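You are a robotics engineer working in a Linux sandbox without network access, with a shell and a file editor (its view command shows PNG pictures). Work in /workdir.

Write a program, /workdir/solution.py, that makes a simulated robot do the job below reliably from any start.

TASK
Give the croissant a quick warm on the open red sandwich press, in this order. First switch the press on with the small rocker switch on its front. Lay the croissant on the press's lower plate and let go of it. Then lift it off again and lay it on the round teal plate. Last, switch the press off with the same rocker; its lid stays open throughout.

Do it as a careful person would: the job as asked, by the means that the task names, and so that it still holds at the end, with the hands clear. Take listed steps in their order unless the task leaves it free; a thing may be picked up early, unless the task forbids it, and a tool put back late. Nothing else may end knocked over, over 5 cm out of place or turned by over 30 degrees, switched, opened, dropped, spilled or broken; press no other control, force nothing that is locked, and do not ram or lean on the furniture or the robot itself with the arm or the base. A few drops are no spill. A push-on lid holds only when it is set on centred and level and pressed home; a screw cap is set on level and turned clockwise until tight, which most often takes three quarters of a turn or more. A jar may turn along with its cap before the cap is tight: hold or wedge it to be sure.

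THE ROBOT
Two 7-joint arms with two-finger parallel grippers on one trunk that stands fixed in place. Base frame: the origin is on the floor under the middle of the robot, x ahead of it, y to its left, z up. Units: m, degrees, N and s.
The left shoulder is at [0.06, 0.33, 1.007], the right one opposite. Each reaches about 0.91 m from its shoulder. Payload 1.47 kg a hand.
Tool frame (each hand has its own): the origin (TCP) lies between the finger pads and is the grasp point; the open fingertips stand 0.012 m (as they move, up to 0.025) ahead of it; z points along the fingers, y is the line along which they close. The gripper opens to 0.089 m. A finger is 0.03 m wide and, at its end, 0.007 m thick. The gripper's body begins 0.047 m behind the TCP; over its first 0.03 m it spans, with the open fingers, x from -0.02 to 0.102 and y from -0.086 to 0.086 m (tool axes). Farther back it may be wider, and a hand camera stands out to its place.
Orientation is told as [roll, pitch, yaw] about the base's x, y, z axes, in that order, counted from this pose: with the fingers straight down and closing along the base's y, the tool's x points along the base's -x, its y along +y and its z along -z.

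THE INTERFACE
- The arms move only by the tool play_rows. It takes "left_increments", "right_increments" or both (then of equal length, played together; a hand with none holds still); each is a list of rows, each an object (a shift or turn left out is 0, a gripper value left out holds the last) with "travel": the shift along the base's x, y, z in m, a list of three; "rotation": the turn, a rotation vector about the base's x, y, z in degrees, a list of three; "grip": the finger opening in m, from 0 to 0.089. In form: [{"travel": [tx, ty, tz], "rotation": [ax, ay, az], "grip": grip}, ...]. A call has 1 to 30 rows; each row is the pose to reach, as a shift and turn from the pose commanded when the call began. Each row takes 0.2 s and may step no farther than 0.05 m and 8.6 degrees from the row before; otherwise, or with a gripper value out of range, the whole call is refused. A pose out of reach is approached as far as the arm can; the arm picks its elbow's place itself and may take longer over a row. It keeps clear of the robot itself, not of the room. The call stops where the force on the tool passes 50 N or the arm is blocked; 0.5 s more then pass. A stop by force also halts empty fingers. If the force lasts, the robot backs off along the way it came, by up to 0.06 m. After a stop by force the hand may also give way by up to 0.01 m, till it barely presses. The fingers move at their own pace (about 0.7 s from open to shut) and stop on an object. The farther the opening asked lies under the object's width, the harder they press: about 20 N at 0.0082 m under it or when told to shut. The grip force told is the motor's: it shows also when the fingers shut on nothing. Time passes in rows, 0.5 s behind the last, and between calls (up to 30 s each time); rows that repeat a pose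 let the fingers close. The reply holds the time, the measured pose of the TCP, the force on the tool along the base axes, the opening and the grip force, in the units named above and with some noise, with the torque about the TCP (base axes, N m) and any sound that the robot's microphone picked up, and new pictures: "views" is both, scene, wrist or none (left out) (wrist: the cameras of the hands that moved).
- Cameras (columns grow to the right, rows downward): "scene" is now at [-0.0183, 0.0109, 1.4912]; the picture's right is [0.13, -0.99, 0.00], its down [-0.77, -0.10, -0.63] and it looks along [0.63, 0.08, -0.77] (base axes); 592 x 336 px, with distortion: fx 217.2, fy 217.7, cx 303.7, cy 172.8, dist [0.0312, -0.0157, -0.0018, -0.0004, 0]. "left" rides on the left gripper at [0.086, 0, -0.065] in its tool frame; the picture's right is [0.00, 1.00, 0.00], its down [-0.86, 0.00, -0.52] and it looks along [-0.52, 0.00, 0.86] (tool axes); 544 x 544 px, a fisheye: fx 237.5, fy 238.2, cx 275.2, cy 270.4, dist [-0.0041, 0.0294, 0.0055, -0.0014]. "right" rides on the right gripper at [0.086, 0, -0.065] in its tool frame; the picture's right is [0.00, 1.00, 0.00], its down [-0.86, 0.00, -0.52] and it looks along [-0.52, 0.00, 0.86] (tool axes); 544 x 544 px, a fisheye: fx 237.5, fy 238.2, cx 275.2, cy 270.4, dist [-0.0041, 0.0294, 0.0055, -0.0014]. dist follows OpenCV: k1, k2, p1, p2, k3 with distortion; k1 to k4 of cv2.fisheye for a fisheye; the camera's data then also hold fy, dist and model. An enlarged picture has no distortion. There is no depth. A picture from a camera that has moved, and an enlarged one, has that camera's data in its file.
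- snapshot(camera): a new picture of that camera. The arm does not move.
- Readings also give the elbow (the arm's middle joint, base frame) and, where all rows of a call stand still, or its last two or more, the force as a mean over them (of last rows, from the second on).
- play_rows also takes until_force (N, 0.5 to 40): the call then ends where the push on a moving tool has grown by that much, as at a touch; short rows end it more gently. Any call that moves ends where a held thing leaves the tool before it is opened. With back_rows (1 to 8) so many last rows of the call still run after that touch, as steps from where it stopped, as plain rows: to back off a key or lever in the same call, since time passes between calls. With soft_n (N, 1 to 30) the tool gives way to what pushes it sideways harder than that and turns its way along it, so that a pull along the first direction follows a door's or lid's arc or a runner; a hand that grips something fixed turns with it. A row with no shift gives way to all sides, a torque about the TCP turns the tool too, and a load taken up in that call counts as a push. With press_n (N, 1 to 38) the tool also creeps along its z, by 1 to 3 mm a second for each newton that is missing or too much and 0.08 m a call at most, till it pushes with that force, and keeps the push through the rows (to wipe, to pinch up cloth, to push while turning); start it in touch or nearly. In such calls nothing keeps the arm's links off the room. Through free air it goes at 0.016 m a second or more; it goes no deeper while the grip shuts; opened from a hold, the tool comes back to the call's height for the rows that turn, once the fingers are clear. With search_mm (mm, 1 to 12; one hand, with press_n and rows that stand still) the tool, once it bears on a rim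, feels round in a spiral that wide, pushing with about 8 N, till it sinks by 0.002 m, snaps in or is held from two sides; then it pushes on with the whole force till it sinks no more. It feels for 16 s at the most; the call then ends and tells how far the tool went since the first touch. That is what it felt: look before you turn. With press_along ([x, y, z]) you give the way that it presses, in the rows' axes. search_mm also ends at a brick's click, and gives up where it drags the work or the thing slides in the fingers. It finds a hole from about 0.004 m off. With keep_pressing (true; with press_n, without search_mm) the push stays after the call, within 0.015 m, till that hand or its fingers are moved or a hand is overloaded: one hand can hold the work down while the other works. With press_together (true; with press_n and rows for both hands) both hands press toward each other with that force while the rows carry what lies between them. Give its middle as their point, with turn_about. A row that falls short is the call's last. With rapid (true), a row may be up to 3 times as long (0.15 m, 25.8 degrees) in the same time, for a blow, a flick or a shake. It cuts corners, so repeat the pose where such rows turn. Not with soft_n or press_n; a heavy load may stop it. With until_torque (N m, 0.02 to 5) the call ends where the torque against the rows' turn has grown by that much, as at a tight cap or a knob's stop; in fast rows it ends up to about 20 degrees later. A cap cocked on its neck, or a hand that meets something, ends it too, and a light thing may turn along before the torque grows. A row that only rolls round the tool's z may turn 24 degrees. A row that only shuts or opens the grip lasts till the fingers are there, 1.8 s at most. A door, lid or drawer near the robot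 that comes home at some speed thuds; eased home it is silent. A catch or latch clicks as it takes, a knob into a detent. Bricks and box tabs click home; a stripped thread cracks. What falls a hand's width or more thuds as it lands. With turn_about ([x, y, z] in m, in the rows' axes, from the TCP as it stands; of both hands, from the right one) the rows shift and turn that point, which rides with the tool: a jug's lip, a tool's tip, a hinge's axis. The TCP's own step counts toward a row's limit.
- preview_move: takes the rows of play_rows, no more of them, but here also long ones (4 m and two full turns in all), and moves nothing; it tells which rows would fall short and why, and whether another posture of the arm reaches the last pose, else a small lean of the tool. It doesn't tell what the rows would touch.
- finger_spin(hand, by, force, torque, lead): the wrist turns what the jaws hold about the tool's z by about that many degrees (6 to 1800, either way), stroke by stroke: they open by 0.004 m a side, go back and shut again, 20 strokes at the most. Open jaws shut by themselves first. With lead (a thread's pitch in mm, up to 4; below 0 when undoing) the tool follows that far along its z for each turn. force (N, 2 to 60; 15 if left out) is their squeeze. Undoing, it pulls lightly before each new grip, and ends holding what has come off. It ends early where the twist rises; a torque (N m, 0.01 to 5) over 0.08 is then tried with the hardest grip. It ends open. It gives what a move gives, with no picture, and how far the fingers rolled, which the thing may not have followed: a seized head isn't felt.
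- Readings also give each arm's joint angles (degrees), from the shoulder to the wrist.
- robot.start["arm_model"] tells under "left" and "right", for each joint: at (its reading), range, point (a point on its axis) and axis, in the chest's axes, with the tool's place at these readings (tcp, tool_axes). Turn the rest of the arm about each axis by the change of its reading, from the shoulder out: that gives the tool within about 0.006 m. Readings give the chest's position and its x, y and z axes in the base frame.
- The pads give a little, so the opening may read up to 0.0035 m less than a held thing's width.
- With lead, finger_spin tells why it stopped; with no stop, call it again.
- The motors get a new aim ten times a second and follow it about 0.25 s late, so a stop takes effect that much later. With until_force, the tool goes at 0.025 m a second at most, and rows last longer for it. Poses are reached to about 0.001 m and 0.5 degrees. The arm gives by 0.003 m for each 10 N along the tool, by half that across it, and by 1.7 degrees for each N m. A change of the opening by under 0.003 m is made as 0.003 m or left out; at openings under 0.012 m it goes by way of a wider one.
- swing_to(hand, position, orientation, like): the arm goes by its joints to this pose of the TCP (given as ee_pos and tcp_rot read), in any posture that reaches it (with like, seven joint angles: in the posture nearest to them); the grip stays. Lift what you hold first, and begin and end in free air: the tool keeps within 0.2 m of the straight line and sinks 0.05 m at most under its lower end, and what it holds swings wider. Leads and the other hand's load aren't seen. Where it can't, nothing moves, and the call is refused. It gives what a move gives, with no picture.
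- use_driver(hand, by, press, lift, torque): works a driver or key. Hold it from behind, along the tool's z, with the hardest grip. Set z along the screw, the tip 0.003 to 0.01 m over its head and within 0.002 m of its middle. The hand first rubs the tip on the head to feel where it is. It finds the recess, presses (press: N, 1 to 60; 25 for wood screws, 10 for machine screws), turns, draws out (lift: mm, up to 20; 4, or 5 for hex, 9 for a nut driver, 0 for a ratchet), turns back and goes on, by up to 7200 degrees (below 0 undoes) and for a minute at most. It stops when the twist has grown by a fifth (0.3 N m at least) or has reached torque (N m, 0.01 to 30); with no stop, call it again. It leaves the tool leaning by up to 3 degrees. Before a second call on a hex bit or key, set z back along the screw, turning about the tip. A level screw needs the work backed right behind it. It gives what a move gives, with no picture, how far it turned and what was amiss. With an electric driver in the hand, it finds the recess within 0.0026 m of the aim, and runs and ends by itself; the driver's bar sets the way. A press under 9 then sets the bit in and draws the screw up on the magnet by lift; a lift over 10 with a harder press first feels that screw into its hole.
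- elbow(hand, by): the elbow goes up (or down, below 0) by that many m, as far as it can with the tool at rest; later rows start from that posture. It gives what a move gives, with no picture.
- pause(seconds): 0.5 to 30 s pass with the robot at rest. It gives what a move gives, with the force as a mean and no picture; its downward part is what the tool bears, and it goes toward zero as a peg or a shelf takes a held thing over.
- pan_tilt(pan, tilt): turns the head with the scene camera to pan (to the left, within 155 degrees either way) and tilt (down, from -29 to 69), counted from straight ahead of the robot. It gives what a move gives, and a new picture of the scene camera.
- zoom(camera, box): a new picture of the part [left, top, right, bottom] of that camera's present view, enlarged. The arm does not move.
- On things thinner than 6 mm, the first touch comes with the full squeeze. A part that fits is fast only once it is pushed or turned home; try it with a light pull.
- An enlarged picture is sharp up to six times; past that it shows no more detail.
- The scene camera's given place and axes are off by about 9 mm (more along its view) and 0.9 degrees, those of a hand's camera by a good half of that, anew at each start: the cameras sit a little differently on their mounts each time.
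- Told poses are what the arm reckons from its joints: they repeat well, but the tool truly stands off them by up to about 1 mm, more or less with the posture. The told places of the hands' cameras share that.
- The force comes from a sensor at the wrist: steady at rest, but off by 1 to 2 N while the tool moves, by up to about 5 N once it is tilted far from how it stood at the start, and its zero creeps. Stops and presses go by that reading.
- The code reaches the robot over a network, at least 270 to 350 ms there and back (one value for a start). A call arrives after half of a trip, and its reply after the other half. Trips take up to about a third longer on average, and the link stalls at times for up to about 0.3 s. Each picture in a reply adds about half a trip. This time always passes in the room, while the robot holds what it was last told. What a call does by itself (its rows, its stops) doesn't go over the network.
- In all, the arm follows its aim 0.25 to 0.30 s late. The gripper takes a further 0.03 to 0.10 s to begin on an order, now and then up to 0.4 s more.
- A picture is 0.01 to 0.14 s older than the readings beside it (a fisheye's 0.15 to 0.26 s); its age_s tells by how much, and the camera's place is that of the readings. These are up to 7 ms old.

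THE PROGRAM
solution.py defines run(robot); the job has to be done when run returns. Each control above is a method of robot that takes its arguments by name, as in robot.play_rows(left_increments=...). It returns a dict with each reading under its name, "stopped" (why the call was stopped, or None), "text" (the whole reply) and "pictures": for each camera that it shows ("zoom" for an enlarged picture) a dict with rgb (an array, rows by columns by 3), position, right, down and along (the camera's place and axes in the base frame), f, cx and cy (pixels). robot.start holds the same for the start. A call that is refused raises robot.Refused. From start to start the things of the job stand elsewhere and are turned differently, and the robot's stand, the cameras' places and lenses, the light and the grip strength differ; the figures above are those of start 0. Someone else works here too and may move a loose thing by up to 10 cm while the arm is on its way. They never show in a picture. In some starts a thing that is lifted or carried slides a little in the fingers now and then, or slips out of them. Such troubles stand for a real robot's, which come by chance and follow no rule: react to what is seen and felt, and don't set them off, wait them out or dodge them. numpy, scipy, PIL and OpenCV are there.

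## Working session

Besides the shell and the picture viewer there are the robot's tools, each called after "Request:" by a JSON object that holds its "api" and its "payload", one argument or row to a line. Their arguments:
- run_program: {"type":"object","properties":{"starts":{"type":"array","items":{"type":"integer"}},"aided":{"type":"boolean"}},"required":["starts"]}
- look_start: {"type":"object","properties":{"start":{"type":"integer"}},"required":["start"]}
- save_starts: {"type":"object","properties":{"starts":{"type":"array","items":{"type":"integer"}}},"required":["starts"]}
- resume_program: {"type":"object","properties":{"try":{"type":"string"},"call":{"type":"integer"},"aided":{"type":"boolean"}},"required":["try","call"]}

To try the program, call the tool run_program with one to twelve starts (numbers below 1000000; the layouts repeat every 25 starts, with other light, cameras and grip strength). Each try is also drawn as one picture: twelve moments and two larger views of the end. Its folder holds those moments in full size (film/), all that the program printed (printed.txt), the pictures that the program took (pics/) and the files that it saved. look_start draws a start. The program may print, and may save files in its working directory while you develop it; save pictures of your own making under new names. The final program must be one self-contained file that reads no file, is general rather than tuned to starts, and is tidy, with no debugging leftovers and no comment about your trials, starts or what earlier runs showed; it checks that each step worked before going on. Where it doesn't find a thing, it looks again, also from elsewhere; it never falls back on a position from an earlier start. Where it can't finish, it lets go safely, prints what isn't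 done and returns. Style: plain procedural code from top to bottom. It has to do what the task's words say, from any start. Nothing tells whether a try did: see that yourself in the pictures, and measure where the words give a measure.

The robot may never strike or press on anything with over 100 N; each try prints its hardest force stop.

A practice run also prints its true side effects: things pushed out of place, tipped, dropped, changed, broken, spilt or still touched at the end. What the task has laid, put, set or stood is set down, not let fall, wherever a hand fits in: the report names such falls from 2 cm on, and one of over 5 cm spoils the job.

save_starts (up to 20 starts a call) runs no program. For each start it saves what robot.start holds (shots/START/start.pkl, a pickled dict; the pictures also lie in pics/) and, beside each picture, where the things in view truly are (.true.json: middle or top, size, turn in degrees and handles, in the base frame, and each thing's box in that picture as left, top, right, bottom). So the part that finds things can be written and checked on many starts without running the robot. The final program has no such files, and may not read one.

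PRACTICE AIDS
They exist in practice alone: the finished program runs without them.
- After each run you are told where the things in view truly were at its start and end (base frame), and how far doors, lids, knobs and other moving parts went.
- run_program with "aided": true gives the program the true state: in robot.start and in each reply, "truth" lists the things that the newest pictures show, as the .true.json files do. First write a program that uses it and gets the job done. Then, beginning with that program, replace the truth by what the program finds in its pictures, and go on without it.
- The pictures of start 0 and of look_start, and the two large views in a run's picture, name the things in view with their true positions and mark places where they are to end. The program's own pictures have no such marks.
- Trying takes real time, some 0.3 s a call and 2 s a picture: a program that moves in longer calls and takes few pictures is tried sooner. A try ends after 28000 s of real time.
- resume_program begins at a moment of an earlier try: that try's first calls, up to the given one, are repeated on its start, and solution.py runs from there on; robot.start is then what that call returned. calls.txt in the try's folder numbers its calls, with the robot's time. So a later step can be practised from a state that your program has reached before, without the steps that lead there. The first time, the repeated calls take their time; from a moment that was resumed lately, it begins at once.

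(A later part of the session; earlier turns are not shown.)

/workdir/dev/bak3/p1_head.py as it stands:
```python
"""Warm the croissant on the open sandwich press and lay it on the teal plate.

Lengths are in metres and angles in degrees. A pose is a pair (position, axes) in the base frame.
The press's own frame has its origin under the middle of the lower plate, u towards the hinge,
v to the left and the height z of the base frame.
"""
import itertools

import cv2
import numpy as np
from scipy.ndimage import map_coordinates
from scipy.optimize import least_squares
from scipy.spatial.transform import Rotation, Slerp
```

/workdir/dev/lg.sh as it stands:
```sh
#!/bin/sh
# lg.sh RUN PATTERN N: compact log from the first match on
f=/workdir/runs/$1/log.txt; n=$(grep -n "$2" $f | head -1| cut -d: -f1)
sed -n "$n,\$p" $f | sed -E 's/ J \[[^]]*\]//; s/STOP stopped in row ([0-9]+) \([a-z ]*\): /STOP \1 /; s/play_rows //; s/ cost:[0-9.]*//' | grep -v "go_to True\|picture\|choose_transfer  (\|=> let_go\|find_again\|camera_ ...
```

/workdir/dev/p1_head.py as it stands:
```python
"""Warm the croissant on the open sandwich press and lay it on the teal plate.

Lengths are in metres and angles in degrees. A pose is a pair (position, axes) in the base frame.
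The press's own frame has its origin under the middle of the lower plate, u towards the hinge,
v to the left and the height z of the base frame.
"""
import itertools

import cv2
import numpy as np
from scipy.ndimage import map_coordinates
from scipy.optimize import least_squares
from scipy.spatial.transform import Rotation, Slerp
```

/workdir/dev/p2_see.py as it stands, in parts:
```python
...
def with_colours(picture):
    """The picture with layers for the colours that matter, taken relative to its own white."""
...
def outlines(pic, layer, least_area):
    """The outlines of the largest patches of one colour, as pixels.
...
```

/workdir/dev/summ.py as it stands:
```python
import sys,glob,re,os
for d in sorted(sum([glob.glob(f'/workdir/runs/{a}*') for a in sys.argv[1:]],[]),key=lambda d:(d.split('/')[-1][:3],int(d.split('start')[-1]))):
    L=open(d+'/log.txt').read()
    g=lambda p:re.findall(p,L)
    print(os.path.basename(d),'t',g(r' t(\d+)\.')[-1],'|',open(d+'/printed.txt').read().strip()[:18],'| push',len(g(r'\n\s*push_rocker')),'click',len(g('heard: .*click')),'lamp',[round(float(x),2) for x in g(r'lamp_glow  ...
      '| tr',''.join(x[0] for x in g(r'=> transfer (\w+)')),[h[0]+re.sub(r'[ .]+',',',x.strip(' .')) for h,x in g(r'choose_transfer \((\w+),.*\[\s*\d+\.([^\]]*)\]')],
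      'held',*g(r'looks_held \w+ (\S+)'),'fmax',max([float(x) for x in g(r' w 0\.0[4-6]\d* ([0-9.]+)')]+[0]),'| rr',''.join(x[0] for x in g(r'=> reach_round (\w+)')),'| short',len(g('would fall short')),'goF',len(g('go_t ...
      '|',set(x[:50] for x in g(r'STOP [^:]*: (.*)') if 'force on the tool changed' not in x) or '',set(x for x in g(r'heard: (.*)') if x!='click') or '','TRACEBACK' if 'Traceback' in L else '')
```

Request:
{"api": "run_program", "payload": {
  "starts": [313,323,308,300,301,302,303,304,305,306,307,309]
}}

```text
start 313: the program ran to its end; ended at 231 s after 116 calls; force stops 0; side effects: none; picture: runs/030_start313/film.png
truly, at the start (base frame, m): sandwich press switch middle [0.699, -0.11, 0.928], turned to -7.0 degrees (shut -7.0, open 7.0); croissant middle [0.845, -0.322, 0.927], turned -82.0 degrees; second sandwich press plate top [0.819, 0.0, 0.958], turned -90.0 degrees; teal plate middle [0.593, 0.28, 0.908], turned 101.0 degrees
truly, at the end (base frame, m): sandwich press switch middle [0.699, -0.11, 0.928], turned to -7.0 degrees (shut -7.0, open 7.0); croissant middle [0.595, 0.28, 0.933], turned -11.0 degrees; second sandwich press plate top [0.819, 0.0, 0.958], turned -90.0 degrees; teal plate middle [0.593, 0.28, 0.908], turned 101.0 degrees; toaster browning dial middle [0.671, 0.47, 0.938], turned to 100.0 degrees (shut 0.0, open 250.0); mini oven door middle [0.697, -0.611, 1.043], turned to -0.0 degrees (shut 0.0, open 88.0); toaster cancel button middle [0.675, 0.53, 0.938], slid to -0.0 (shut 0.0, open 0.002)
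truly, parts that move: sandwich press switch turns from -7 (shut) to 7 (open) degrees: -7 at the start, -7 to 7 on the way, -7 at the end; toaster browning dial turns from 0 (shut) to 250 (open) degrees: 100 at the start, 100 to 100 on the way, 100 at the end; mini oven door turns from 0 (shut) to 88 (open) degrees: -0 at the start, -0 to -0 on the way, -0 at the end; toaster cancel button slides from 0 (shut) to 2 (open) mm: -0 at the start, -0 to -0 on the way, -0 at the end; toaster lever slides from 0 (shut) to 76 (open) mm: -0 at the start, -0 to -0 on the way, -0 at the end; sandwich press plate turns from 0 (shut) to 100 (open) degrees: 100 at the start, 100 to 100 on the way, 100 at the end; utensil drawer slides from 0 (shut) to 420 (open) mm: 0 at the start, 0 to 0 on the way, 0 at the end; napkin drawer slides from 0 (shut) to 420 (open) mm: -0 at the start, -0 to -0 on the way, -0 at the end
The croissant was warmed and lies on the teal plate; the press is off.

start 323: the program ran to its end; ended at 307 s after 165 calls; force stops 0; side effects: none; picture: runs/030_start323/film.png
truly, at the start (base frame, m): sandwich press switch middle [0.699, -0.16, 0.928], turned to -7.0 degrees (shut -7.0, open 7.0); croissant middle [0.632, -0.55, 0.927], turned 90.0 degrees; second sandwich press plate top [0.819, -0.05, 0.958], turned -90.0 degrees; teal plate middle [0.734, 0.229, 0.908], turned -170.0 degrees
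truly, at the end (base frame, m): sandwich press switch middle [0.699, -0.16, 0.928], turned to -7.0 degrees (shut -7.0, open 7.0); croissant middle [0.731, 0.22, 0.933], turned -1.0 degrees; second sandwich press plate top [0.819, -0.05, 0.958], turned -90.0 degrees; teal plate middle [0.734, 0.229, 0.908], turned -170.0 degrees; toaster browning dial middle [0.671, 0.42, 0.938], turned to 100.0 degrees (shut 0.0, open 250.0); toaster cancel button middle [0.675, 0.48, 0.938], slid to -0.0 (shut 0.0, open 0.002); mini oven door middle [0.697, -0.661, 1.043], turned to -0.0 degrees (shut 0.0, open 88.0); toaster lever middle [0.781, 0.45, 1.026], slid to -0.0 (shut 0.0, open 0.076)
truly, parts that move: sandwich press switch turns from -7 (shut) to 7 (open) degrees: -7 at the start, -7 to 7 on the way, -7 at the end; toaster browning dial turns from 0 (shut) to 250 (open) degrees: 100 at the start, 100 to 100 on the way, 100 at the end; toaster lever slides from 0 (shut) to 76 (open) mm: -0 at the start, -0 to -0 on the way, -0 at the end; mini oven door turns from 0 (shut) to 88 (open) degrees: -0 at the start, -0 to -0 on the way, -0 at the end; sandwich press plate turns from 0 (shut) to 100 (open) degrees: 100 at the start, 100 to 100 on the way, 100 at the end; toaster cancel button slides from 0 (shut) to 2 (open) mm: -0 at the start, -0 to -0 on the way, -0 at the end; utensil drawer slides from 0 (shut) to 420 (open) mm: 0 at the start, 0 to 0 on the way, 0 at the end; mini oven timer dial turns from 0 (shut) to 270 (open) degrees: 0 at the start, 0 to 0 on the way, 0 at the end
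The croissant was warmed and lies on the teal plate; the press is off.

start 308: the program ran to its end; ended at 211 s after 113 calls; force stops 0; side effects: none; picture: runs/030_start308/film.png
truly, at the start (base frame, m): sandwich press switch middle [0.699, -0.16, 0.928], turned to -7.0 degrees (shut -7.0, open 7.0); croissant middle [0.641, -0.514, 0.927], turned -104.0 degrees; second sandwich press plate top [0.819, -0.05, 0.958], turned -90.0 degrees; teal plate middle [0.702, 0.239, 0.908], turned -176.0 degrees
truly, at the end (base frame, m): sandwich press switch middle [0.699, -0.16, 0.928], turned to -7.0 degrees (shut -7.0, open 7.0); croissant middle [0.699, 0.234, 0.933], turned 39.0 degrees; second sandwich press plate top [0.819, -0.05, 0.958], turned -90.0 degrees; teal plate middle [0.702, 0.239, 0.908], turned -176.0 degrees; toaster browning dial middle [0.671, 0.42, 0.938], turned to 100.0 degrees (shut 0.0, open 250.0); toaster cancel button middle [0.675, 0.48, 0.938], slid to -0.0 (shut 0.0, open 0.002); mini oven door middle [0.697, -0.661, 1.043], turned to -0.0 degrees (shut 0.0, open 88.0); toaster lever middle [0.781, 0.45, 1.026], slid to -0.0 (shut 0.0, open 0.076)
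truly, parts that move: sandwich press switch turns from -7 (shut) to 7 (open) degrees: -7 at the start, -7 to 7 on the way, -7 at the end; toaster browning dial turns from 0 (shut) to 250 (open) degrees: 100 at the start, 100 to 100 on the way, 100 at the end; toaster cancel button slides from 0 (shut) to 2 (open) mm: -0 at the start, -0 to -0 on the way, -0 at the end; toaster lever slides from 0 (shut) to 76 (open) mm: -0 at the start, -0 to -0 on the way, -0 at the end; mini oven door turns from 0 (shut) to 88 (open) degrees: -0 at the start, -0 to -0 on the way, -0 at the end; sandwich press plate turns from 0 (shut) to 100 (open) degrees: 100 at the start, 100 to 100 on the way, 100 at the end; utensil drawer slides from 0 (shut) to 420 (open) mm: 0 at the start, 0 to 0 on the way, 0 at the end; napkin drawer slides from 0 (shut) to 420 (open) mm: -0 at the start, -0 to -0 on the way, -0 at the end
The croissant was warmed and lies on the teal plate; the press is off.

start 300: the program ran to its end; ended at 226 s after 119 calls; force stops 0; side effects: none; picture: runs/030_start300/film.png
truly, at the start (base frame, m): sandwich press switch middle [0.699, -0.11, 0.928], turned to -7.0 degrees (shut -7.0, open 7.0); croissant middle [0.568, -0.267, 0.927], turned -62.0 degrees; second sandwich press plate top [0.819, 0.0, 0.958], turned -90.0 degrees; teal plate middle [0.695, 0.272, 0.908], turned -5.0 degrees
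truly, at the end (base frame, m): sandwich press switch middle [0.699, -0.11, 0.928], turned to -7.0 degrees (shut -7.0, open 7.0); croissant middle [0.691, 0.267, 0.935], turned 0.0 degrees; second sandwich press plate top [0.819, 0.0, 0.958], turned -90.0 degrees; teal plate middle [0.695, 0.272, 0.908], turned -5.0 degrees; toaster browning dial middle [0.671, 0.47, 0.938], turned to 100.0 degrees (shut 0.0, open 250.0); mini oven door middle [0.697, -0.611, 1.043], turned to -0.0 degrees (shut 0.0, open 88.0); toaster cancel button middle [0.675, 0.53, 0.938], slid to -0.0 (shut 0.0, open 0.002)
truly, parts that move: sandwich press switch turns from -7 (shut) to 7 (open) degrees: -7 at the start, -7 to 7 on the way, -7 at the end; toaster browning dial turns from 0 (shut) to 250 (open) degrees: 100 at the start, 100 to 100 on the way, 100 at the end; mini oven door turns from 0 (shut) to 88 (open) degrees: -0 at the start, -0 to -0 on the way, -0 at the end; toaster cancel button slides from 0 (shut) to 2 (open) mm: -0 at the start, -0 to -0 on the way, -0 at the end; toaster lever slides from 0 (shut) to 76 (open) mm: -0 at the start, -0 to -0 on the way, -0 at the end; sandwich press plate turns from 0 (shut) to 100 (open) degrees: 100 at the start, 100 to 100 on the way, 100 at the end; napkin drawer slides from 0 (shut) to 420 (open) mm: -0 at the start, -0 to -0 on the way, -0 at the end
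The croissant was warmed and lies on the teal plate; the press is off.

start 301: the program ran to its end; ended at 182 s after 91 calls; force stops 0; side effects: none; picture: runs/030_start301/film.png
truly, at the start (base frame, m): sandwich press switch middle [0.699, -0.16, 0.928], turned to -7.0 degrees (shut -7.0, open 7.0); croissant middle [0.795, -0.418, 0.927], turned 19.0 degrees; second sandwich press plate top [0.819, -0.05, 0.958], turned -90.0 degrees; teal plate middle [0.708, 0.237, 0.908], turned 10.0 degrees
truly, at the end (base frame, m): sandwich press switch middle [0.699, -0.16, 0.928], turned to -7.0 degrees (shut -7.0, open 7.0); croissant middle [0.706, 0.235, 0.933], turned 40.0 degrees; second sandwich press plate top [0.819, -0.05, 0.958], turned -90.0 degrees; teal plate middle [0.708, 0.237, 0.908], turned 10.0 degrees; toaster browning dial middle [0.671, 0.42, 0.938], turned to 100.0 degrees (shut 0.0, open 250.0); toaster cancel button middle [0.675, 0.48, 0.938], slid to -0.0 (shut 0.0, open 0.002); mini oven door middle [0.697, -0.661, 1.043], turned to -0.0 degrees (shut 0.0, open 88.0); toaster lever middle [0.781, 0.45, 1.026], slid to -0.0 (shut 0.0, open 0.076)
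truly, parts that move: sandwich press switch turns from -7 (shut) to 7 (open) degrees: -7 at the start, -7 to 7 on the way, -7 at the end; toaster browning dial turns from 0 (shut) to 250 (open) degrees: 100 at the start, 100 to 100 on the way, 100 at the end; toaster lever slides from 0 (shut) to 76 (open) mm: -0 at the start, -0 to -0 on the way, -0 at the end; mini oven door turns from 0 (shut) to 88 (open) degrees: -0 at the start, -0 to -0 on the way, -0 at the end; sandwich press plate turns from 0 (shut) to 100 (open) degrees: 100 at the start, 100 to 100 on the way, 100 at the end; toaster cancel button slides from 0 (shut) to 2 (open) mm: -0 at the start, -0 to -0 on the way, -0 at the end; utensil drawer slides from 0 (shut) to 420 (open) mm: 0 at the start, 0 to 0 on the way, 0 at the end; napkin drawer slides from 0 (shut) to 420 (open) mm: -0 at the start, -0 to -0 on the way, -0 at the end
The croissant was warmed and lies on the teal plate; the press is off.

start 302: the program ran to its end; ended at 204 s after 102 calls; force stops 0; side effects: none; picture: runs/030_start302/film.png
truly, at the start (base frame, m): sandwich press switch middle [0.699, -0.16, 0.928], turned to -7.0 degrees (shut -7.0, open 7.0); croissant middle [0.595, -0.414, 0.927], turned 10.0 degrees; second sandwich press plate top [0.819, -0.05, 0.958], turned -90.0 degrees; teal plate middle [0.796, 0.243, 0.908], turned -99.0 degrees
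truly, at the end (base frame, m): sandwich press switch middle [0.699, -0.16, 0.928], turned to -7.0 degrees (shut -7.0, open 7.0); croissant middle [0.794, 0.241, 0.933], turned 10.0 degrees; second sandwich press plate top [0.819, -0.05, 0.958], turned -90.0 degrees; teal plate middle [0.796, 0.243, 0.908], turned -99.0 degrees; toaster browning dial middle [0.671, 0.42, 0.938], turned to 100.0 degrees (shut 0.0, open 250.0); mini oven door middle [0.697, -0.661, 1.043], turned to -0.0 degrees (shut 0.0, open 88.0); toaster lever middle [0.781, 0.45, 1.026], slid to -0.0 (shut 0.0, open 0.076)
truly, parts that move: sandwich press switch turns from -7 (shut) to 7 (open) degrees: -7 at the start, -7 to 7 on the way, -7 at the end; toaster browning dial turns from 0 (shut) to 250 (open) degrees: 100 at the start, 100 to 100 on the way, 100 at the end; toaster cancel button slides from 0 (shut) to 2 (open) mm: -0 at the start, -0 to -0 on the way, -0 at the end; toaster lever slides from 0 (shut) to 76 (open) mm: -0 at the start, -0 to -0 on the way, -0 at the end; mini oven door turns from 0 (shut) to 88 (open) degrees: -0 at the start, -0 to -0 on the way, -0 at the end; sandwich press plate turns from 0 (shut) to 100 (open) degrees: 100 at the start, 100 to 100 on the way, 100 at the end; utensil drawer slides from 0 (shut) to 420 (open) mm: 0 at the start, 0 to 0 on the way, 0 at the end; napkin drawer slides from 0 (shut) to 420 (open) mm: -0 at the start, -0 to -0 on the way, -0 at the end
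The croissant was warmed and lies on the teal plate; the press is off.

start 303: the program ran to its end; ended at 172 s after 89 calls; force stops 0; side effects: none; picture: runs/030_start303/film.png
truly, at the start (base frame, m): sandwich press switch middle [0.699, -0.16, 0.928], turned to -7.0 degrees (shut -7.0, open 7.0); croissant middle [0.606, -0.274, 0.927], turned 58.0 degrees; second sandwich press plate top [0.819, -0.05, 0.958], turned -90.0 degrees; teal plate middle [0.676, 0.249, 0.908], turned 94.0 degrees
truly, at the end (base frame, m): sandwich press switch middle [0.699, -0.16, 0.928], turned to -7.0 degrees (shut -7.0, open 7.0); croissant middle [0.676, 0.245, 0.933], turned 40.0 degrees; second sandwich press plate top [0.819, -0.05, 0.958], turned -90.0 degrees; teal plate middle [0.676, 0.249, 0.908], turned 94.0 degrees; toaster browning dial middle [0.671, 0.42, 0.938], turned to 100.0 degrees (shut 0.0, open 250.0); toaster cancel button middle [0.675, 0.48, 0.938], slid to -0.0 (shut 0.0, open 0.002); mini oven door middle [0.697, -0.661, 1.043], turned to -0.0 degrees (shut 0.0, open 88.0); toaster lever middle [0.781, 0.45, 1.026], slid to -0.0 (shut 0.0, open 0.076)
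truly, parts that move: sandwich press switch turns from -7 (shut) to 7 (open) degrees: -7 at the start, -7 to 7 on the way, -7 at the end; toaster browning dial turns from 0 (shut) to 250 (open) degrees: 100 at the start, 100 to 100 on the way, 100 at the end; toaster lever slides from 0 (shut) to 76 (open) mm: -0 at the start, -0 to -0 on the way, -0 at the end; mini oven door turns from 0 (shut) to 88 (open) degrees: -0 at the start, -0 to -0 on the way, -0 at the end; toaster cancel button slides from 0 (shut) to 2 (open) mm: -0 at the start, -0 to -0 on the way, -0 at the end; sandwich press plate turns from 0 (shut) to 100 (open) degrees: 100 at the start, 100 to 100 on the way, 100 at the end; napkin drawer slides from 0 (shut) to 420 (open) mm: -0 at the start, -0 to -0 on the way, -0 at the end
The croissant was warmed and lies on the teal plate; the press is off.

start 304: the program ran to its end; ended at 216 s after 108 calls; force stops 0; side effects: none; picture: runs/030_start304/film.png
truly, at the start (base frame, m): sandwich press switch middle [0.699, -0.16, 0.928], turned to -7.0 degrees (shut -7.0, open 7.0); croissant middle [0.845, -0.263, 0.927], turned 1.0 degrees; second sandwich press plate top [0.819, -0.05, 0.958], turned -90.0 degrees; teal plate middle [0.777, 0.244, 0.908], turned -173.0 degrees
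truly, at the end (base frame, m): sandwich press switch middle [0.699, -0.16, 0.928], turned to -7.0 degrees (shut -7.0, open 7.0); croissant middle [0.777, 0.243, 0.933], turned 9.0 degrees; second sandwich press plate top [0.819, -0.05, 0.958], turned -90.0 degrees; teal plate middle [0.777, 0.244, 0.908], turned -173.0 degrees; toaster browning dial middle [0.671, 0.42, 0.938], turned to 100.0 degrees (shut 0.0, open 250.0); toaster cancel button middle [0.675, 0.48, 0.938], slid to -0.0 (shut 0.0, open 0.002); mini oven door middle [0.697, -0.661, 1.043], turned to -0.0 degrees (shut 0.0, open 88.0); toaster lever middle [0.781, 0.45, 1.026], slid to -0.0 (shut 0.0, open 0.076)
truly, parts that move: sandwich press switch turns from -7 (shut) to 7 (open) degrees: -7 at the start, -7 to 7 on the way, -7 at the end; toaster browning dial turns from 0 (shut) to 250 (open) degrees: 100 at the start, 100 to 100 on the way, 100 at the end; toaster cancel button slides from 0 (shut) to 2 (open) mm: -0 at the start, -0 to -0 on the way, -0 at the end; toaster lever slides from 0 (shut) to 76 (open) mm: -0 at the start, -0 to -0 on the way, -0 at the end; mini oven door turns from 0 (shut) to 88 (open) degrees: -0 at the start, -0 to -0 on the way, -0 at the end; sandwich press plate turns from 0 (shut) to 100 (open) degrees: 100 at the start, 100 to 100 on the way, 100 at the end; napkin drawer slides from 0 (shut) to 420 (open) mm: -0 at the start, -0 to -0 on the way, -0 at the end
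The croissant was warmed and lies on the teal plate; the press is off.

start 305: the program ran to its end; ended at 385 s after 204 calls; force stops 0; side effects: none; picture: runs/030_start305/film.png
truly, at the start (base frame, m): sandwich press switch middle [0.643, 0.346, 0.928], turned to -7.0 degrees (shut -7.0, open 7.0); croissant middle [0.755, 0.147, 0.927], turned 79.0 degrees; second sandwich press plate top [0.65, 0.508, 0.958], turned -45.0 degrees; teal plate middle [0.438, 0.705, 0.908], turned 46.0 degrees
truly, at the end (base frame, m): sandwich press switch middle [0.643, 0.346, 0.928], turned to -7.0 degrees (shut -7.0, open 7.0); croissant middle [0.419, 0.707, 0.933], turned -100.0 degrees; second sandwich press plate top [0.65, 0.508, 0.958], turned -45.0 degrees; teal plate middle [0.415, 0.713, 0.908], turned 52.0 degrees; sandwich press middle [0.662, 0.52, 0.934], turned -45.0 degrees
truly, parts that move: sandwich press switch turns from -7 (shut) to 7 (open) degrees: -7 at the start, -7 to 7 on the way, -7 at the end; sandwich press plate turns from 0 (shut) to 100 (open) degrees: 100 at the start, 100 to 100 on the way, 100 at the end; toaster browning dial turns from 0 (shut) to 250 (open) degrees: 100 at the start, 100 to 100 on the way, 100 at the end; toaster cancel button slides from 0 (shut) to 2 (open) mm: -0 at the start, -0 to -0 on the way, -0 at the end; mini oven door turns from 0 (shut) to 88 (open) degrees: -0 at the start, -0 to -0 on the way, -0 at the end; utensil drawer slides from 0 (shut) to 420 (open) mm: 0 at the start, 0 to 0 on the way, 0 at the end; napkin drawer slides from 0 (shut) to 420 (open) mm: -0 at the start, -0 to -0 on the way, -0 at the end
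The croissant was warmed and lies on the teal plate; the press is off.

start 306: the program ran to its end; ended at 200 s after 95 calls; force stops 0; side effects: none; picture: runs/030_start306/film.png
truly, at the start (base frame, m): sandwich press switch middle [0.699, -0.16, 0.928], turned to -7.0 degrees (shut -7.0, open 7.0); croissant middle [0.739, -0.414, 0.927], turned 15.0 degrees; second sandwich press plate top [0.819, -0.05, 0.958], turned -90.0 degrees; teal plate middle [0.784, 0.242, 0.908], turned 87.0 degrees
truly, at the end (base frame, m): sandwich press switch middle [0.699, -0.16, 0.928], turned to -7.0 degrees (shut -7.0, open 7.0); croissant middle [0.777, 0.237, 0.933], turned -170.0 degrees; second sandwich press plate top [0.819, -0.05, 0.958], turned -90.0 degrees; teal plate middle [0.784, 0.242, 0.908], turned 87.0 degrees; toaster browning dial middle [0.671, 0.42, 0.938], turned to 100.0 degrees (shut 0.0, open 250.0); toaster cancel button middle [0.675, 0.48, 0.938], slid to -0.0 (shut 0.0, open 0.002); mini oven door middle [0.697, -0.661, 1.043], turned to -0.0 degrees (shut 0.0, open 88.0); toaster lever middle [0.781, 0.45, 1.026], slid to -0.0 (shut 0.0, open 0.076)
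truly, parts that move: sandwich press switch turns from -7 (shut) to 7 (open) degrees: -7 at the start, -7 to 7 on the way, -7 at the end; toaster browning dial turns from 0 (shut) to 250 (open) degrees: 100 at the start, 100 to 100 on the way, 100 at the end; toaster cancel button slides from 0 (shut) to 2 (open) mm: -0 at the start, -0 to -0 on the way, -0 at the end; toaster lever slides from 0 (shut) to 76 (open) mm: -0 at the start, -0 to -0 on the way, -0 at the end; mini oven door turns from 0 (shut) to 88 (open) degrees: -0 at the start, -0 to -0 on the way, -0 at the end; sandwich press plate turns from 0 (shut) to 100 (open) degrees: 100 at the start, 100 to 100 on the way, 100 at the end; utensil drawer slides from 0 (shut) to 420 (open) mm: 0 at the start, 0 to 0 on the way, 0 at the end; napkin drawer slides from 0 (shut) to 420 (open) mm: -0 at the start, -0 to -0 on the way, -0 at the end
The croissant was warmed and lies on the teal plate; the press is off.

start 307: the program ran to its end; ended at 193 s after 95 calls; force stops 0; side effects: none; picture: runs/030_start307/film.png
truly, at the start (base frame, m): sandwich press switch middle [0.699, -0.16, 0.928], turned to -7.0 degrees (shut -7.0, open 7.0); croissant middle [0.644, -0.39, 0.927], turned 175.0 degrees; second sandwich press plate top [0.819, -0.05, 0.958], turned -90.0 degrees; teal plate middle [0.75, 0.23, 0.908], turned 90.0 degrees
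truly, at the end (base frame, m): sandwich press switch middle [0.699, -0.16, 0.928], turned to -7.0 degrees (shut -7.0, open 7.0); croissant middle [0.752, 0.228, 0.933], turned -179.0 degrees; second sandwich press plate top [0.819, -0.05, 0.958], turned -90.0 degrees; teal plate middle [0.75, 0.23, 0.908], turned 90.0 degrees; toaster browning dial middle [0.671, 0.42, 0.938], turned to 100.0 degrees (shut 0.0, open 250.0); toaster cancel button middle [0.675, 0.48, 0.938], slid to -0.0 (shut 0.0, open 0.002); mini oven door middle [0.697, -0.661, 1.043], turned to -0.0 degrees (shut 0.0, open 88.0); toaster lever middle [0.781, 0.45, 1.026], slid to -0.0 (shut 0.0, open 0.076)
truly, parts that move: sandwich press switch turns from -7 (shut) to 7 (open) degrees: -7 at the start, -7 to 7 on the way, -7 at the end; toaster browning dial turns from 0 (shut) to 250 (open) degrees: 100 at the start, 100 to 100 on the way, 100 at the end; toaster lever slides from 0 (shut) to 76 (open) mm: -0 at the start, -0 to -0 on the way, -0 at the end; mini oven door turns from 0 (shut) to 88 (open) degrees: -0 at the start, -0 to -0 on the way, -0 at the end; toaster cancel button slides from 0 (shut) to 2 (open) mm: -0 at the start, -0 to -0 on the way, -0 at the end; sandwich press plate turns from 0 (shut) to 100 (open) degrees: 100 at the start, 100 to 100 on the way, 100 at the end; utensil drawer slides from 0 (shut) to 420 (open) mm: 0 at the start, 0 to 0 on the way, 0 at the end; napkin drawer slides from 0 (shut) to 420 (open) mm: -0 at the start, -0 to -0 on the way, -0 at the end
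The croissant was warmed and lies on the teal plate; the press is off.

start 309: the program ran to its end; ended at 175 s after 89 calls; force stops 0; side effects: none; picture: runs/030_start309/film.png
truly, at the start (base frame, m): sandwich press switch middle [0.699, -0.16, 0.928], turned to -7.0 degrees (shut -7.0, open 7.0); croissant middle [0.608, -0.339, 0.927], turned 143.0 degrees; second sandwich press plate top [0.819, -0.05, 0.958], turned -90.0 degrees; teal plate middle [0.664, 0.234, 0.908], turned 75.0 degrees
truly, at the end (base frame, m): sandwich press switch middle [0.699, -0.16, 0.928], turned to -7.0 degrees (shut -7.0, open 7.0); croissant middle [0.664, 0.232, 0.933], turned -139.0 degrees; second sandwich press plate top [0.819, -0.05, 0.958], turned -90.0 degrees; teal plate middle [0.664, 0.234, 0.908], turned 75.0 degrees; toaster browning dial middle [0.671, 0.42, 0.938], turned to 100.0 degrees (shut 0.0, open 250.0); toaster cancel button middle [0.675, 0.48, 0.938], slid to -0.0 (shut 0.0, open 0.002); mini oven door middle [0.697, -0.661, 1.043], turned to -0.0 degrees (shut 0.0, open 88.0); toaster lever middle [0.781, 0.45, 1.026], slid to -0.0 (shut 0.0, open 0.076)
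truly, parts that move: sandwich press switch turns from -7 (shut) to 7 (open) degrees: -7 at the start, -7 to 7 on the way, -7 at the end; toaster browning dial turns from 0 (shut) to 250 (open) degrees: 100 at the start, 100 to 100 on the way, 100 at the end; toaster lever slides from 0 (shut) to 76 (open) mm: -0 at the start, -0 to -0 on the way, -0 at the end; mini oven door turns from 0 (shut) to 88 (open) degrees: -0 at the start, -0 to -0 on the way, -0 at the end; toaster cancel button slides from 0 (shut) to 2 (open) mm: -0 at the start, -0 to -0 on the way, -0 at the end; sandwich press plate turns from 0 (shut) to 100 (open) degrees: 100 at the start, 100 to 100 on the way, 100 at the end; utensil drawer slides from 0 (shut) to 420 (open) mm: 0 at the start, 0 to 0 on the way, 0 at the end; napkin drawer slides from 0 (shut) to 420 (open) mm: -0 at the start, -0 to -0 on the way, -0 at the end
The croissant was warmed and lies on the teal plate; the press is off.
```

```bash
cd /workdir/dev && python3 summ.py 030 | sed 's/The croissant was  | //'
```

```text
030_start300 t 225 | push 2 click 2 lamp [0.5, 0.02] | tr FTT ['l42,0,0', 'l42,0,0', 'l42,0,0'] held 0.99 0.00 0.00 0.00 0.00 0.98 0.99 fmax 3.5 | rr TTT | short 0 goF 0 ref 0 surv 1 regoal 0 | {'the held thing left the tool; the commanded pose i'}  
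030_start301 t 181 | push 2 click 2 lamp [0.4, 0.01] | tr TT ['r15,-27,0', 'r49,0,0'] held 0.93 0.98 fmax 3.9 | rr TT | short 0 goF 0 ref 0 surv 1 regoal 1 | {'the held thing left the tool; the commanded pose i'}  
030_start302 t 203 | push 2 click 2 lamp [0.27, 0.01] | tr FTT ['r35,0,0', 'r35,0,0', 'l49,0,0'] held 0.97 0.98 fmax 3.8 | rr FTT | short 0 goF 0 ref 0 surv 1 regoal 0 |   
030_start303 t 172 | push 2 click 2 lamp [0.56, 0.0] | tr TT ['r42,0,0', 'r49,0,0'] held 0.95 0.98 fmax 3.8 | rr TT | short 0 goF 0 ref 0 surv 1 regoal 0 |   
030_start304 t 215 | push 2 click 2 lamp [0.44, 0.0] | tr FFTT ['r42,10,10', 'r25,20,0', 'r35,10,0', 'l49,0,0'] held 0.98 0.99 fmax 4.2 | rr FFTT | short 0 goF 0 ref 0 surv 1 regoal 0 |   
030_start305 t 384 | push 2 click 2 lamp [0.35, 0.02] | tr FTFFFTFT ['l15,10,0', 'l0,10,0', 'l35,0,0', 'l0,0,-10', 'l25,0,0', 'l25,0,0'] held 0.98 0.41 0.41 0.41 0.41 0.98 0.99 0.26 0.27 0.27 0.27 0.98 0.92 0.17 0.17 0.17 0.17 0.99 fmax 5.8 | rr TTTTTT | short 0 goF 0 ref 0 surv 1 regoal 0 | {'the held thing left the tool; the commanded pose i'}  
030_start306 t 200 | push 2 click 2 lamp [0.3, 0.0] | tr TT ['r0,-27,0', 'l49,0,0'] held 0.95 0.98 fmax 3.7 | rr TT | short 0 goF 0 ref 0 surv 1 regoal 0 |   
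030_start307 t 192 | push 2 click 2 lamp [0.68, 0.02] | tr TT ['r42,0,0', 'l49,0,0'] held 0.98 0.99 fmax 3.9 | rr TT | short 0 goF 0 ref 0 surv 1 regoal 0 |   
030_start308 t 210 | push 2 click 2 lamp [0.39, 0.01] | tr FTT ['r49,-10,-10', 'r42,0,0', 'r49,0,0'] held 0.98 0.56 0.56 0.56 0.56 0.98 0.99 fmax 3.8 | rr TTT | short 0 goF 0 ref 0 surv 1 regoal 0 | {'the held thing left the tool; the commanded pose i'}  
030_start309 t 174 | push 2 click 2 lamp [0.43, 0.01] | tr TT ['r42,0,0', 'r42,0,0'] held 0.98 0.98 fmax 3.9 | rr TT | short 0 goF 0 ref 0 surv 1 regoal 0 |   
030_start313 t 231 | push 2 click 2 lamp [0.4, 0.0] | tr TTT ['r25,20,0', 'r35,20,10', 'l42,0,0'] held 0.98 0.99 0.98 0.99 0.99 fmax 3.5 | rr TTT | short 0 goF 0 ref 0 surv 1 regoal 2 |   
030_start323 t 306 | push 2 click 2 lamp [0.48, 0.01] | tr FFFTTT ['r0,27,0', 'r15,20,0', 'r42,20,10', 'r15,-27,0', 'l42,0,0', 'l42,0,0'] held 0.97 0.98 0.99 fmax 3.5 | rr FFFTTT | short 16 goF 0 ref 2 surv 1 regoal 2 |   
```

```bash
cd /workdir/dev && ./lg.sh 030_start323 choose_transfer 60 | cut -c1-230
```

```text
=> choose_transfer (right,32,<[0.778, -0.0837, 0.985] [-50, 0, 0]>) [ 0.  0. 27.  0.] 
#32 t63.7 right n17 <[0.5929, -0.5456, 0.9982] [-93, 0, -153]> F [1.3, -0.2, 0.8] w 0.0887 0.1  
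find_croissant {frame:<[0.6334, -0.5511, 0.9269] [89, 0, 0]> fit:0.8605}  
#34 t69.1 right n10 <[0.6088, -0.5524, 0.9742] [-92, 0, -153]> F [1.6, -0.2, 0.8] w 0.0887 0.2  
track_croissant {frame:<[0.6336, -0.5505, 0.9269] [-91, 0, 0]> fit:0.8576}  
=> reach_round False  
#36 t71.3 right n4 <[0.5925, -0.5466, 0.9979] [-92, 0, -153]> F [1.4, -0.1, 0.5] w 0.0887 0.1  
find_croissant {frame:<[0.6335, -0.5507, 0.9269] [89, 0, 0]> fit:0.8868}  
=> transfer False  (2.8s)
transfer  grill_goals
=> choose_transfer (right,62,<[0.778, -0.0837, 0.985] [-30, 0, 0]>) [ 0. 15. 20.  0.] 
#40 t75.9 right n5 <[0.608, -0.5426, 0.9998] [-96, -14, -159]> F [0.1, 0.5, 1.0] w 0.0887 0.0  
find_croissant {frame:<[0.6332, -0.5505, 0.9269] [89, 0, 0]> fit:0.8795}  (1.7s)
#42 t80.8 right n9 <[0.6154, -0.5435, 0.9757] [-96, -14, -159]> F [0.2, 0.5, 0.7] w 0.0887 0.1  
track_croissant {frame:<[0.6332, -0.5502, 0.9268] [-91, 0, 0]> fit:0.8495}  
#44 t85.2 right n14 <[0.6215, -0.5476, 0.9575] [-96, -14, -160]> F [0.0, 0.4, 0.8] w 0.0887 0.1  
track_croissant {frame:<[0.6335, -0.5501, 0.9267] [-91, 0, 0]> fit:0.8727}  
#46 t89.5 right n14 <[0.6297, -0.548, 0.938] [-96, -14, -159]> F [0.0, 0.6, 0.7] w 0.0887 0.1  
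track_croissant None  
=> reach_round False  (1.9s)
#48 t92.9 right n9 <[0.6076, -0.543, 0.9999] [-96, -14, -159]> F [0.2, 0.3, 0.6] w 0.0887 0.0  
find_croissant {frame:<[0.6335, -0.5506, 0.9269] [89, 0, 0]> fit:0.8791}  (1.7s)
=> transfer False  (3.9s)
transfer  grill_goals
=> choose_transfer (right,168,<[0.8133, -0.054, 0.985] [-20, 0, 0]>) [ 0. 42. 20. 10.] 
#52 t97.8 right n4 <[0.6043, -0.5282, 0.9963] [-98, -39, -154]> F [-0.8, 1.5, 1.3] w 0.0887 0.0  
find_croissant {frame:<[0.6338, -0.5513, 0.9269] [90, 0, 0]> fit:0.9434}  
#54 t101.9 right n9 <[0.6138, -0.5357, 0.9745] [-97, -39, -154]> F [-0.6, 1.5, 1.4] w 0.0887 0.1  
track_croissant {frame:<[0.6336, -0.5505, 0.9268] [-90, 0, 0]> fit:0.913}  
#56 t106.2 right n14 <[0.6206, -0.5381, 0.9554] [-97, -39, -154]> F [-1.2, 1.4, 1.6] w 0.0887 0.1  
track_croissant {frame:<[0.6338, -0.5509, 0.9267] [-91, 0, 0]> fit:0.8528}  
#58 t110.7 right n14 <[0.6292, -0.5435, 0.9378] [-98, -39, -154]> F [-0.9, 1.6, 1.4] w 0.0887 0.0  
track_croissant None  
=> reach_round False  
#60 t114.0 right n9 <[0.6044, -0.5279, 0.9957] [-98, -39, -154]> F [-0.9, 1.4, 1.5] w 0.0887 0.1  
find_croissant {frame:<[0.6336, -0.5514, 0.9269] [-91, 0, 0]> fit:0.9061}  
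=> transfer False  (2.3s)
transfer  grill_goals
=> choose_transfer (right,282,<[0.793, -0.0838, 0.985] [-120, 0, 0]>) [180.  15. -27.   0.] 
#64 t122.4 right n25 <[0.5971, -0.5601, 0.9972] [96, -13, 152]> F [2.8, -1.3, 1.1] w 0.0887 0.1  
find_croissant {frame:<[0.6319, -0.5511, 0.927] [90, 0, 0]> fit:0.9924}  
#66 t126.2 right n9 <[0.608, -0.5565, 0.975] [97, -13, 152]> F [2.5, -1.3, 0.9] w 0.0887 0.0  
track_croissant {frame:<[0.6314, -0.5508, 0.9268] [-91, 0, 0]> fit:0.9603}  
#68 t130.5 right n14 <[0.6154, -0.555, 0.9575] [97, -13, 152]> F [2.5, -1.1, 0.6] w 0.0887 0.0  
track_croissant {frame:<[0.6324, -0.5505, 0.9267] [-90, 0, 0]> fit:0.9512}  
#70 t134.9 right n15 <[0.6262, -0.5518, 0.9393] [96, -13, 152]> F [2.6, -1.3, 1.3] w 0.0887 0.2  
track_croissant {frame:<[0.6315, -0.5507, 0.9266] [-90, 0, 0]> fit:0.8507}  
=> reach_round True  
#72 t136.9 right n1 <[0.6259, -0.5521, 0.9395] [96, -13, 152]> F [2.3, -1.6, 2.2] w 0.0571 3.5  
#73 t138.3 pause right 0.0571 2.8 [2.11, -1.77, 2.24] 
=> squeeze True  
#75 t141.0 right n6 <[0.6267, -0.5515, 0.9634] [96, -13, 152]> F [2.6, -1.2, 0.1] w 0.0571 2.5  
looks_held True 0.97 
=> lift True  
carry_to  right 282 <[0.793, -0.0838, 0.985] [-120, 0, 0]> grill_goals
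#77 t148.3 right n28 <[0.7043, -0.2247, 1.0249] [73, -14, 152]> F [2.1, -0.5, 0.3] w 0.0571 2.4  
choose_goal  right 282 ([490..<[0.8139, 0.006, 0.985] [-10, 0, 0]>],arr)
#78 preview right hand would fall short: row 3, 4, 5, 6, 7, 8, 9, 10, 11, 12, 13, 14, 15, 16, 17, 18, 19, 20, 21, 22, 23, 24, 25, 26, 27 (row 3: the arm is stretched; short by 0.009 
#79 preview right hand would fall short: row 3, 4, 5, 6, 7, 8, 9, 10, 11, 12, 13, 14, 15, 16, 17, 18, 19, 20, 21, 22, 23, 24, 25, 26, 27 (row 3: the arm is stretched; short by 0.009 
#80 preview right hand would fall short: row 3, 4, 5, 6, 7, 8, 9, 10, 11, 12, 13, 14, 15, 16, 17, 18, 19, 20, 21, 22, 23, 24, 25, 26, 27 (row 3: the arm is stretched; short by 0.009 
```

```bash
cd /workdir/dev && ./lg.sh 030_start313 "=> lift" 14 | cut -c1-230; echo; ./lg.sh 030_start304 choose_transfer 16 | cut -c1-200
```

```text
=> lift True  
carry_to  right 342 <[0.7899, -0.0312, 0.985] [160, 0, 0]> grill_goals
choose_goal  right 342 ([490..<[0.8116, 0.0585, 0.985] [-10, 0, 0]>],arr)
=> choose_goal None  
choose_goal  right 342 ([108..<[0.577, 0.0829, 0.927] [-10, 0, 0]>],arr)
=> choose_goal None  
=> carry_to None  (3.3s)
#45 t91.0 right n18 <[0.843, -0.3168, 0.9388] [-92, -23, -158]> F [0.2, 0.1, 0.8] w 0.0569 2.0  STOP 18 the force on the tool changed by as much as was asked; the commanded pose now 
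looks_held True 0.99 
looks_held True 0.98 
=> set_down True  
#48 t93.3 right n1 <[0.8431, -0.3169, 0.9388] [-92, -23, -158]> F [0.4, -0.2, 0.5] w 0.0883 0.0  
#49 t96.0 right n9 <[0.8194, -0.309, 0.9992] [-92, -23, -158]> F [0.4, -0.2, -0.1] w 0.0883 0.1  
find_croissant {frame:<[0.8515, -0.3194, 0.927] [97, 0, 0]> fit:1}  

=> choose_transfer (right,408,<[0.8113, -0.0501, 0.985] [160, 0, 0]>) [180.  42.  10.  10.] 
#32 t64.3 right n12 <[0.8191, -0.2762, 0.9978] [1, -41, -167]> F [-0.1, -0.3, -0.7] w 0.0888 0.0  
find_croissant {frame:<[0.7786, -0.262, 0.931] [169, 34, 0]> fit:0.4156}  
=> reach_round False  
#34 t66.7 right n1 <[0.8189, -0.276, 0.9981] [1, -41, -167]> F [0.2, -0.4, -0.4] w 0.0888 0.0  
find_croissant {frame:<[0.7785, -0.2618, 0.9304] [169, 34, 0]> fit:0.4161}  
=> transfer False  
transfer  grill_goals
=> choose_transfer (right,342,<[0.7913, -0.05, 0.985] [170, 0, 0]>) [180.  25.  20.   0.] 
#38 t71.0 right n6 <[0.7213, -0.2774, 0.9814] [-26, -57, -148]> F [0.2, -0.7, -0.2] w 0.0888 0.0  
find_croissant {frame:<[0.7777, -0.2614, 0.9271] [-173, 0, 0]> fit:0.8545}  
=> reach_round False  
#40 t73.2 right n1 <[0.7217, -0.2779, 0.9811] [-26, -57, -149]> F [0.5, -0.7, 0.1] w 0.0888 0.0  
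find_croissant {frame:<[0.7775, -0.2617, 0.9271] [7, 0, 0]> fit:0.8512}  
=> transfer False  
transfer  grill_goals
```

```bash
cd /workdir/dev && cat t_view.py; cat > t_pics.py <<'EOF'
exec(open('p1_head.py').read()+open('p2_see.py').read())
import pickle,sys
ims=[]
for spec in sys.argv[1:]:
    run,n=spec.split(':'); D=pickle.load(open(f'../runs/{run}/data.pkl','rb'))
    d=[d for d in D if d['n']==int(n)][0]; pic=with_colours(d['pic']); im=pic['rgb'].copy()
    for o in outlines(pic,'crust',60):
        im[o[:,1],o[:,0]]=(0,0,255)
    ims.append(cv2.resize(im,(480,480*im.shape[0]//im.shape[1])))
H=max(i.shape[0] for i in ims)
cv2.imwrite('/tmp/m.png',np.hstack([np.pad(i,((0,H-i.shape[0]),(0,0),(0,0))) for i in ims])[:,:,::-1])
EOF
python3 t_pics.py 030_start323:47 030_start323:59 030_start304:33; ./lg.sh 030_start323 "^ *#77 " 60 | cut -c1-330 | grep -v "^#\(79\|8[0-9]\) preview" | head -24; grep "#77 \|#75 " ../runs/030_start323/log.txt
```

```text
exec(open('p1_head.py').read()+open('p2_see.py').read())
import pickle,sys
from mont import mont
D={d['n']:d for d in pickle.load(open(f'../runs/{sys.argv[1]}/data.pkl','rb'))}
ims=[]
for n in map(int,sys.argv[2:]):
    d=D[n]; pic=with_colours(d['pic'])
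    im=pic['rgb'][:,:,::-1].copy()
    for o in outlines(pic,'crust',60): im[o[:,1],o[:,0]]=(0,255,0)
    for o in outlines(pic,'teal',80): im[o[:,1],o[:,0]]=(255,0,255)
    cv2.putText(im,str(n),(5,25),0,0.9,(0,255,255),2)
    ims.append(im); print(n,d['truth'].get('croissant'))
mont(ims,'/tmp/m.png',3)
#77 t148.3 right n28 <[0.7043, -0.2247, 1.0249] [73, -14, 152]> F [2.1, -0.5, 0.3] w 0.0571 2.4  
choose_goal  right 282 ([490..<[0.8139, 0.006, 0.985] [-10, 0, 0]>],arr)
#78 preview right hand would fall short: row 3, 4, 5, 6, 7, 8, 9, 10, 11, 12, 13, 14, 15, 16, 17, 18, 19, 20, 21, 22, 23, 24, 25, 26, 27 (row 3: the arm is stretched; short by 0.009 
=> choose_goal None  
choose_goal  right 282 ([108..<[0.5792, 0.0284, 0.927] [-10, 0, 0]>],arr)
=> choose_goal <[0.5792, 0.0284, 0.927] [-130, 0, 0]>  
#85 t156.7 right n22 <[0.5729, 0.0317, 0.9645] [57, -13, 152]> F [1.7, 0.0, 0.0] w 0.0571 2.4  
=> carry_to None  
#86 t161.4 right n18 <[0.5737, 0.031, 0.939] [57, -13, 152]> F [1.8, -0.2, 1.4] w 0.0568 2.2  STOP 18 the force on the tool changed by as much as was asked; the commanded pose now 
=> set_down True  
#87 t162.9 right n1 <[0.5738, 0.0309, 0.939] [57, -13, 152]> F [1.6, 0.0, 0.9] w 0.0887 0.0  
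#88 t165.7 right n9 <[0.5468, 0.0443, 0.9965] [57, -13, 152]> F [1.5, 0.2, 0.9] w 0.0887 0.1  
find_croissant {frame:<[0.5811, 0.0276, 0.9269] [-129, 0, 0]> fit:0.9692}  
=> transfer True  (2.2s)
transfer  grill_goals
#90 preview right hand would fall short: row 19, 20, 21, 22, 23, 24, 25, 26, 27, 28, 29 (row 19: the arm is stretched; short by 0.007 m and 2.0 degrees; another posture of the arm reac
#91 preview right hand would fall short: row 22, 23, 24, 25, 26, 27, 28, 29 (row 22: joint 7 at its end (1 is at the shoulder); short by 0.014 m and 4.0 degrees; another posture of the
#92 preview right hand would fall short: row 23, 24, 25, 26, 27, 28, 29 (row 23: joint 7 at its end (1 is at the shoulder); short by 0.019 m and 5.0 degrees; another posture of the arm
#93 preview right hand would fall short: row 19, 20, 21, 22, 23, 24, 25, 26, 27, 28, 29 (row 19: the arm is stretched; short by 0.005 m and 1.0 degrees; another posture of the arm reac
#94 preview right hand would fall short: row 21, 22, 23, 24, 25, 26, 27, 28, 29 (row 21: the arm is stretched; short by 0.006 m and 2.0 degrees; another posture of the arm reaches the 
#95 preview right hand would fall short: row 22, 23, 24, 25, 26, 27, 28, 29 (row 22: the arm is stretched; short by 0.014 m and 3.0 degrees; another posture of the arm reaches the last
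#96 preview right hand would fall short: row 19, 20, 21, 22, 23, 24, 25, 26, 27, 28, 29 (row 19: the arm is stretched; short by 0.005 m and 0.0 degrees; another posture of the arm reac
#97 preview right hand would fall short: row 23, 24, 25, 26, 27, 28, 29 (row 23: joint 7 at its end (1 is at the shoulder); short by 0.009 m and 2.0 degrees; another posture of the arm
#98 preview right hand would fall short: row 23, 24, 25, 26, 27, 28, 29 (row 23: joint 7 at its end (1 is at the shoulder); short by 0.009 m and 2.0 degrees; another posture of the arm
      #75 t141.0 play_rows right n6 <[0.6267, -0.5515, 0.9634] [96, -13, 152]> F [2.6, -1.2, 0.1] w 0.0571 2.5 J [-35, 52, 4, 43, -155, -71, 50, 280, -477, 1144]  
      #77 t148.3 play_rows right n28 <[0.7043, -0.2247, 1.0249] [73, -14, 152]> F [2.1, -0.5, 0.3] w 0.0571 2.4 J [17, 55, -37, 28, -146, -71, 110, 322, -283, 1141]  
```

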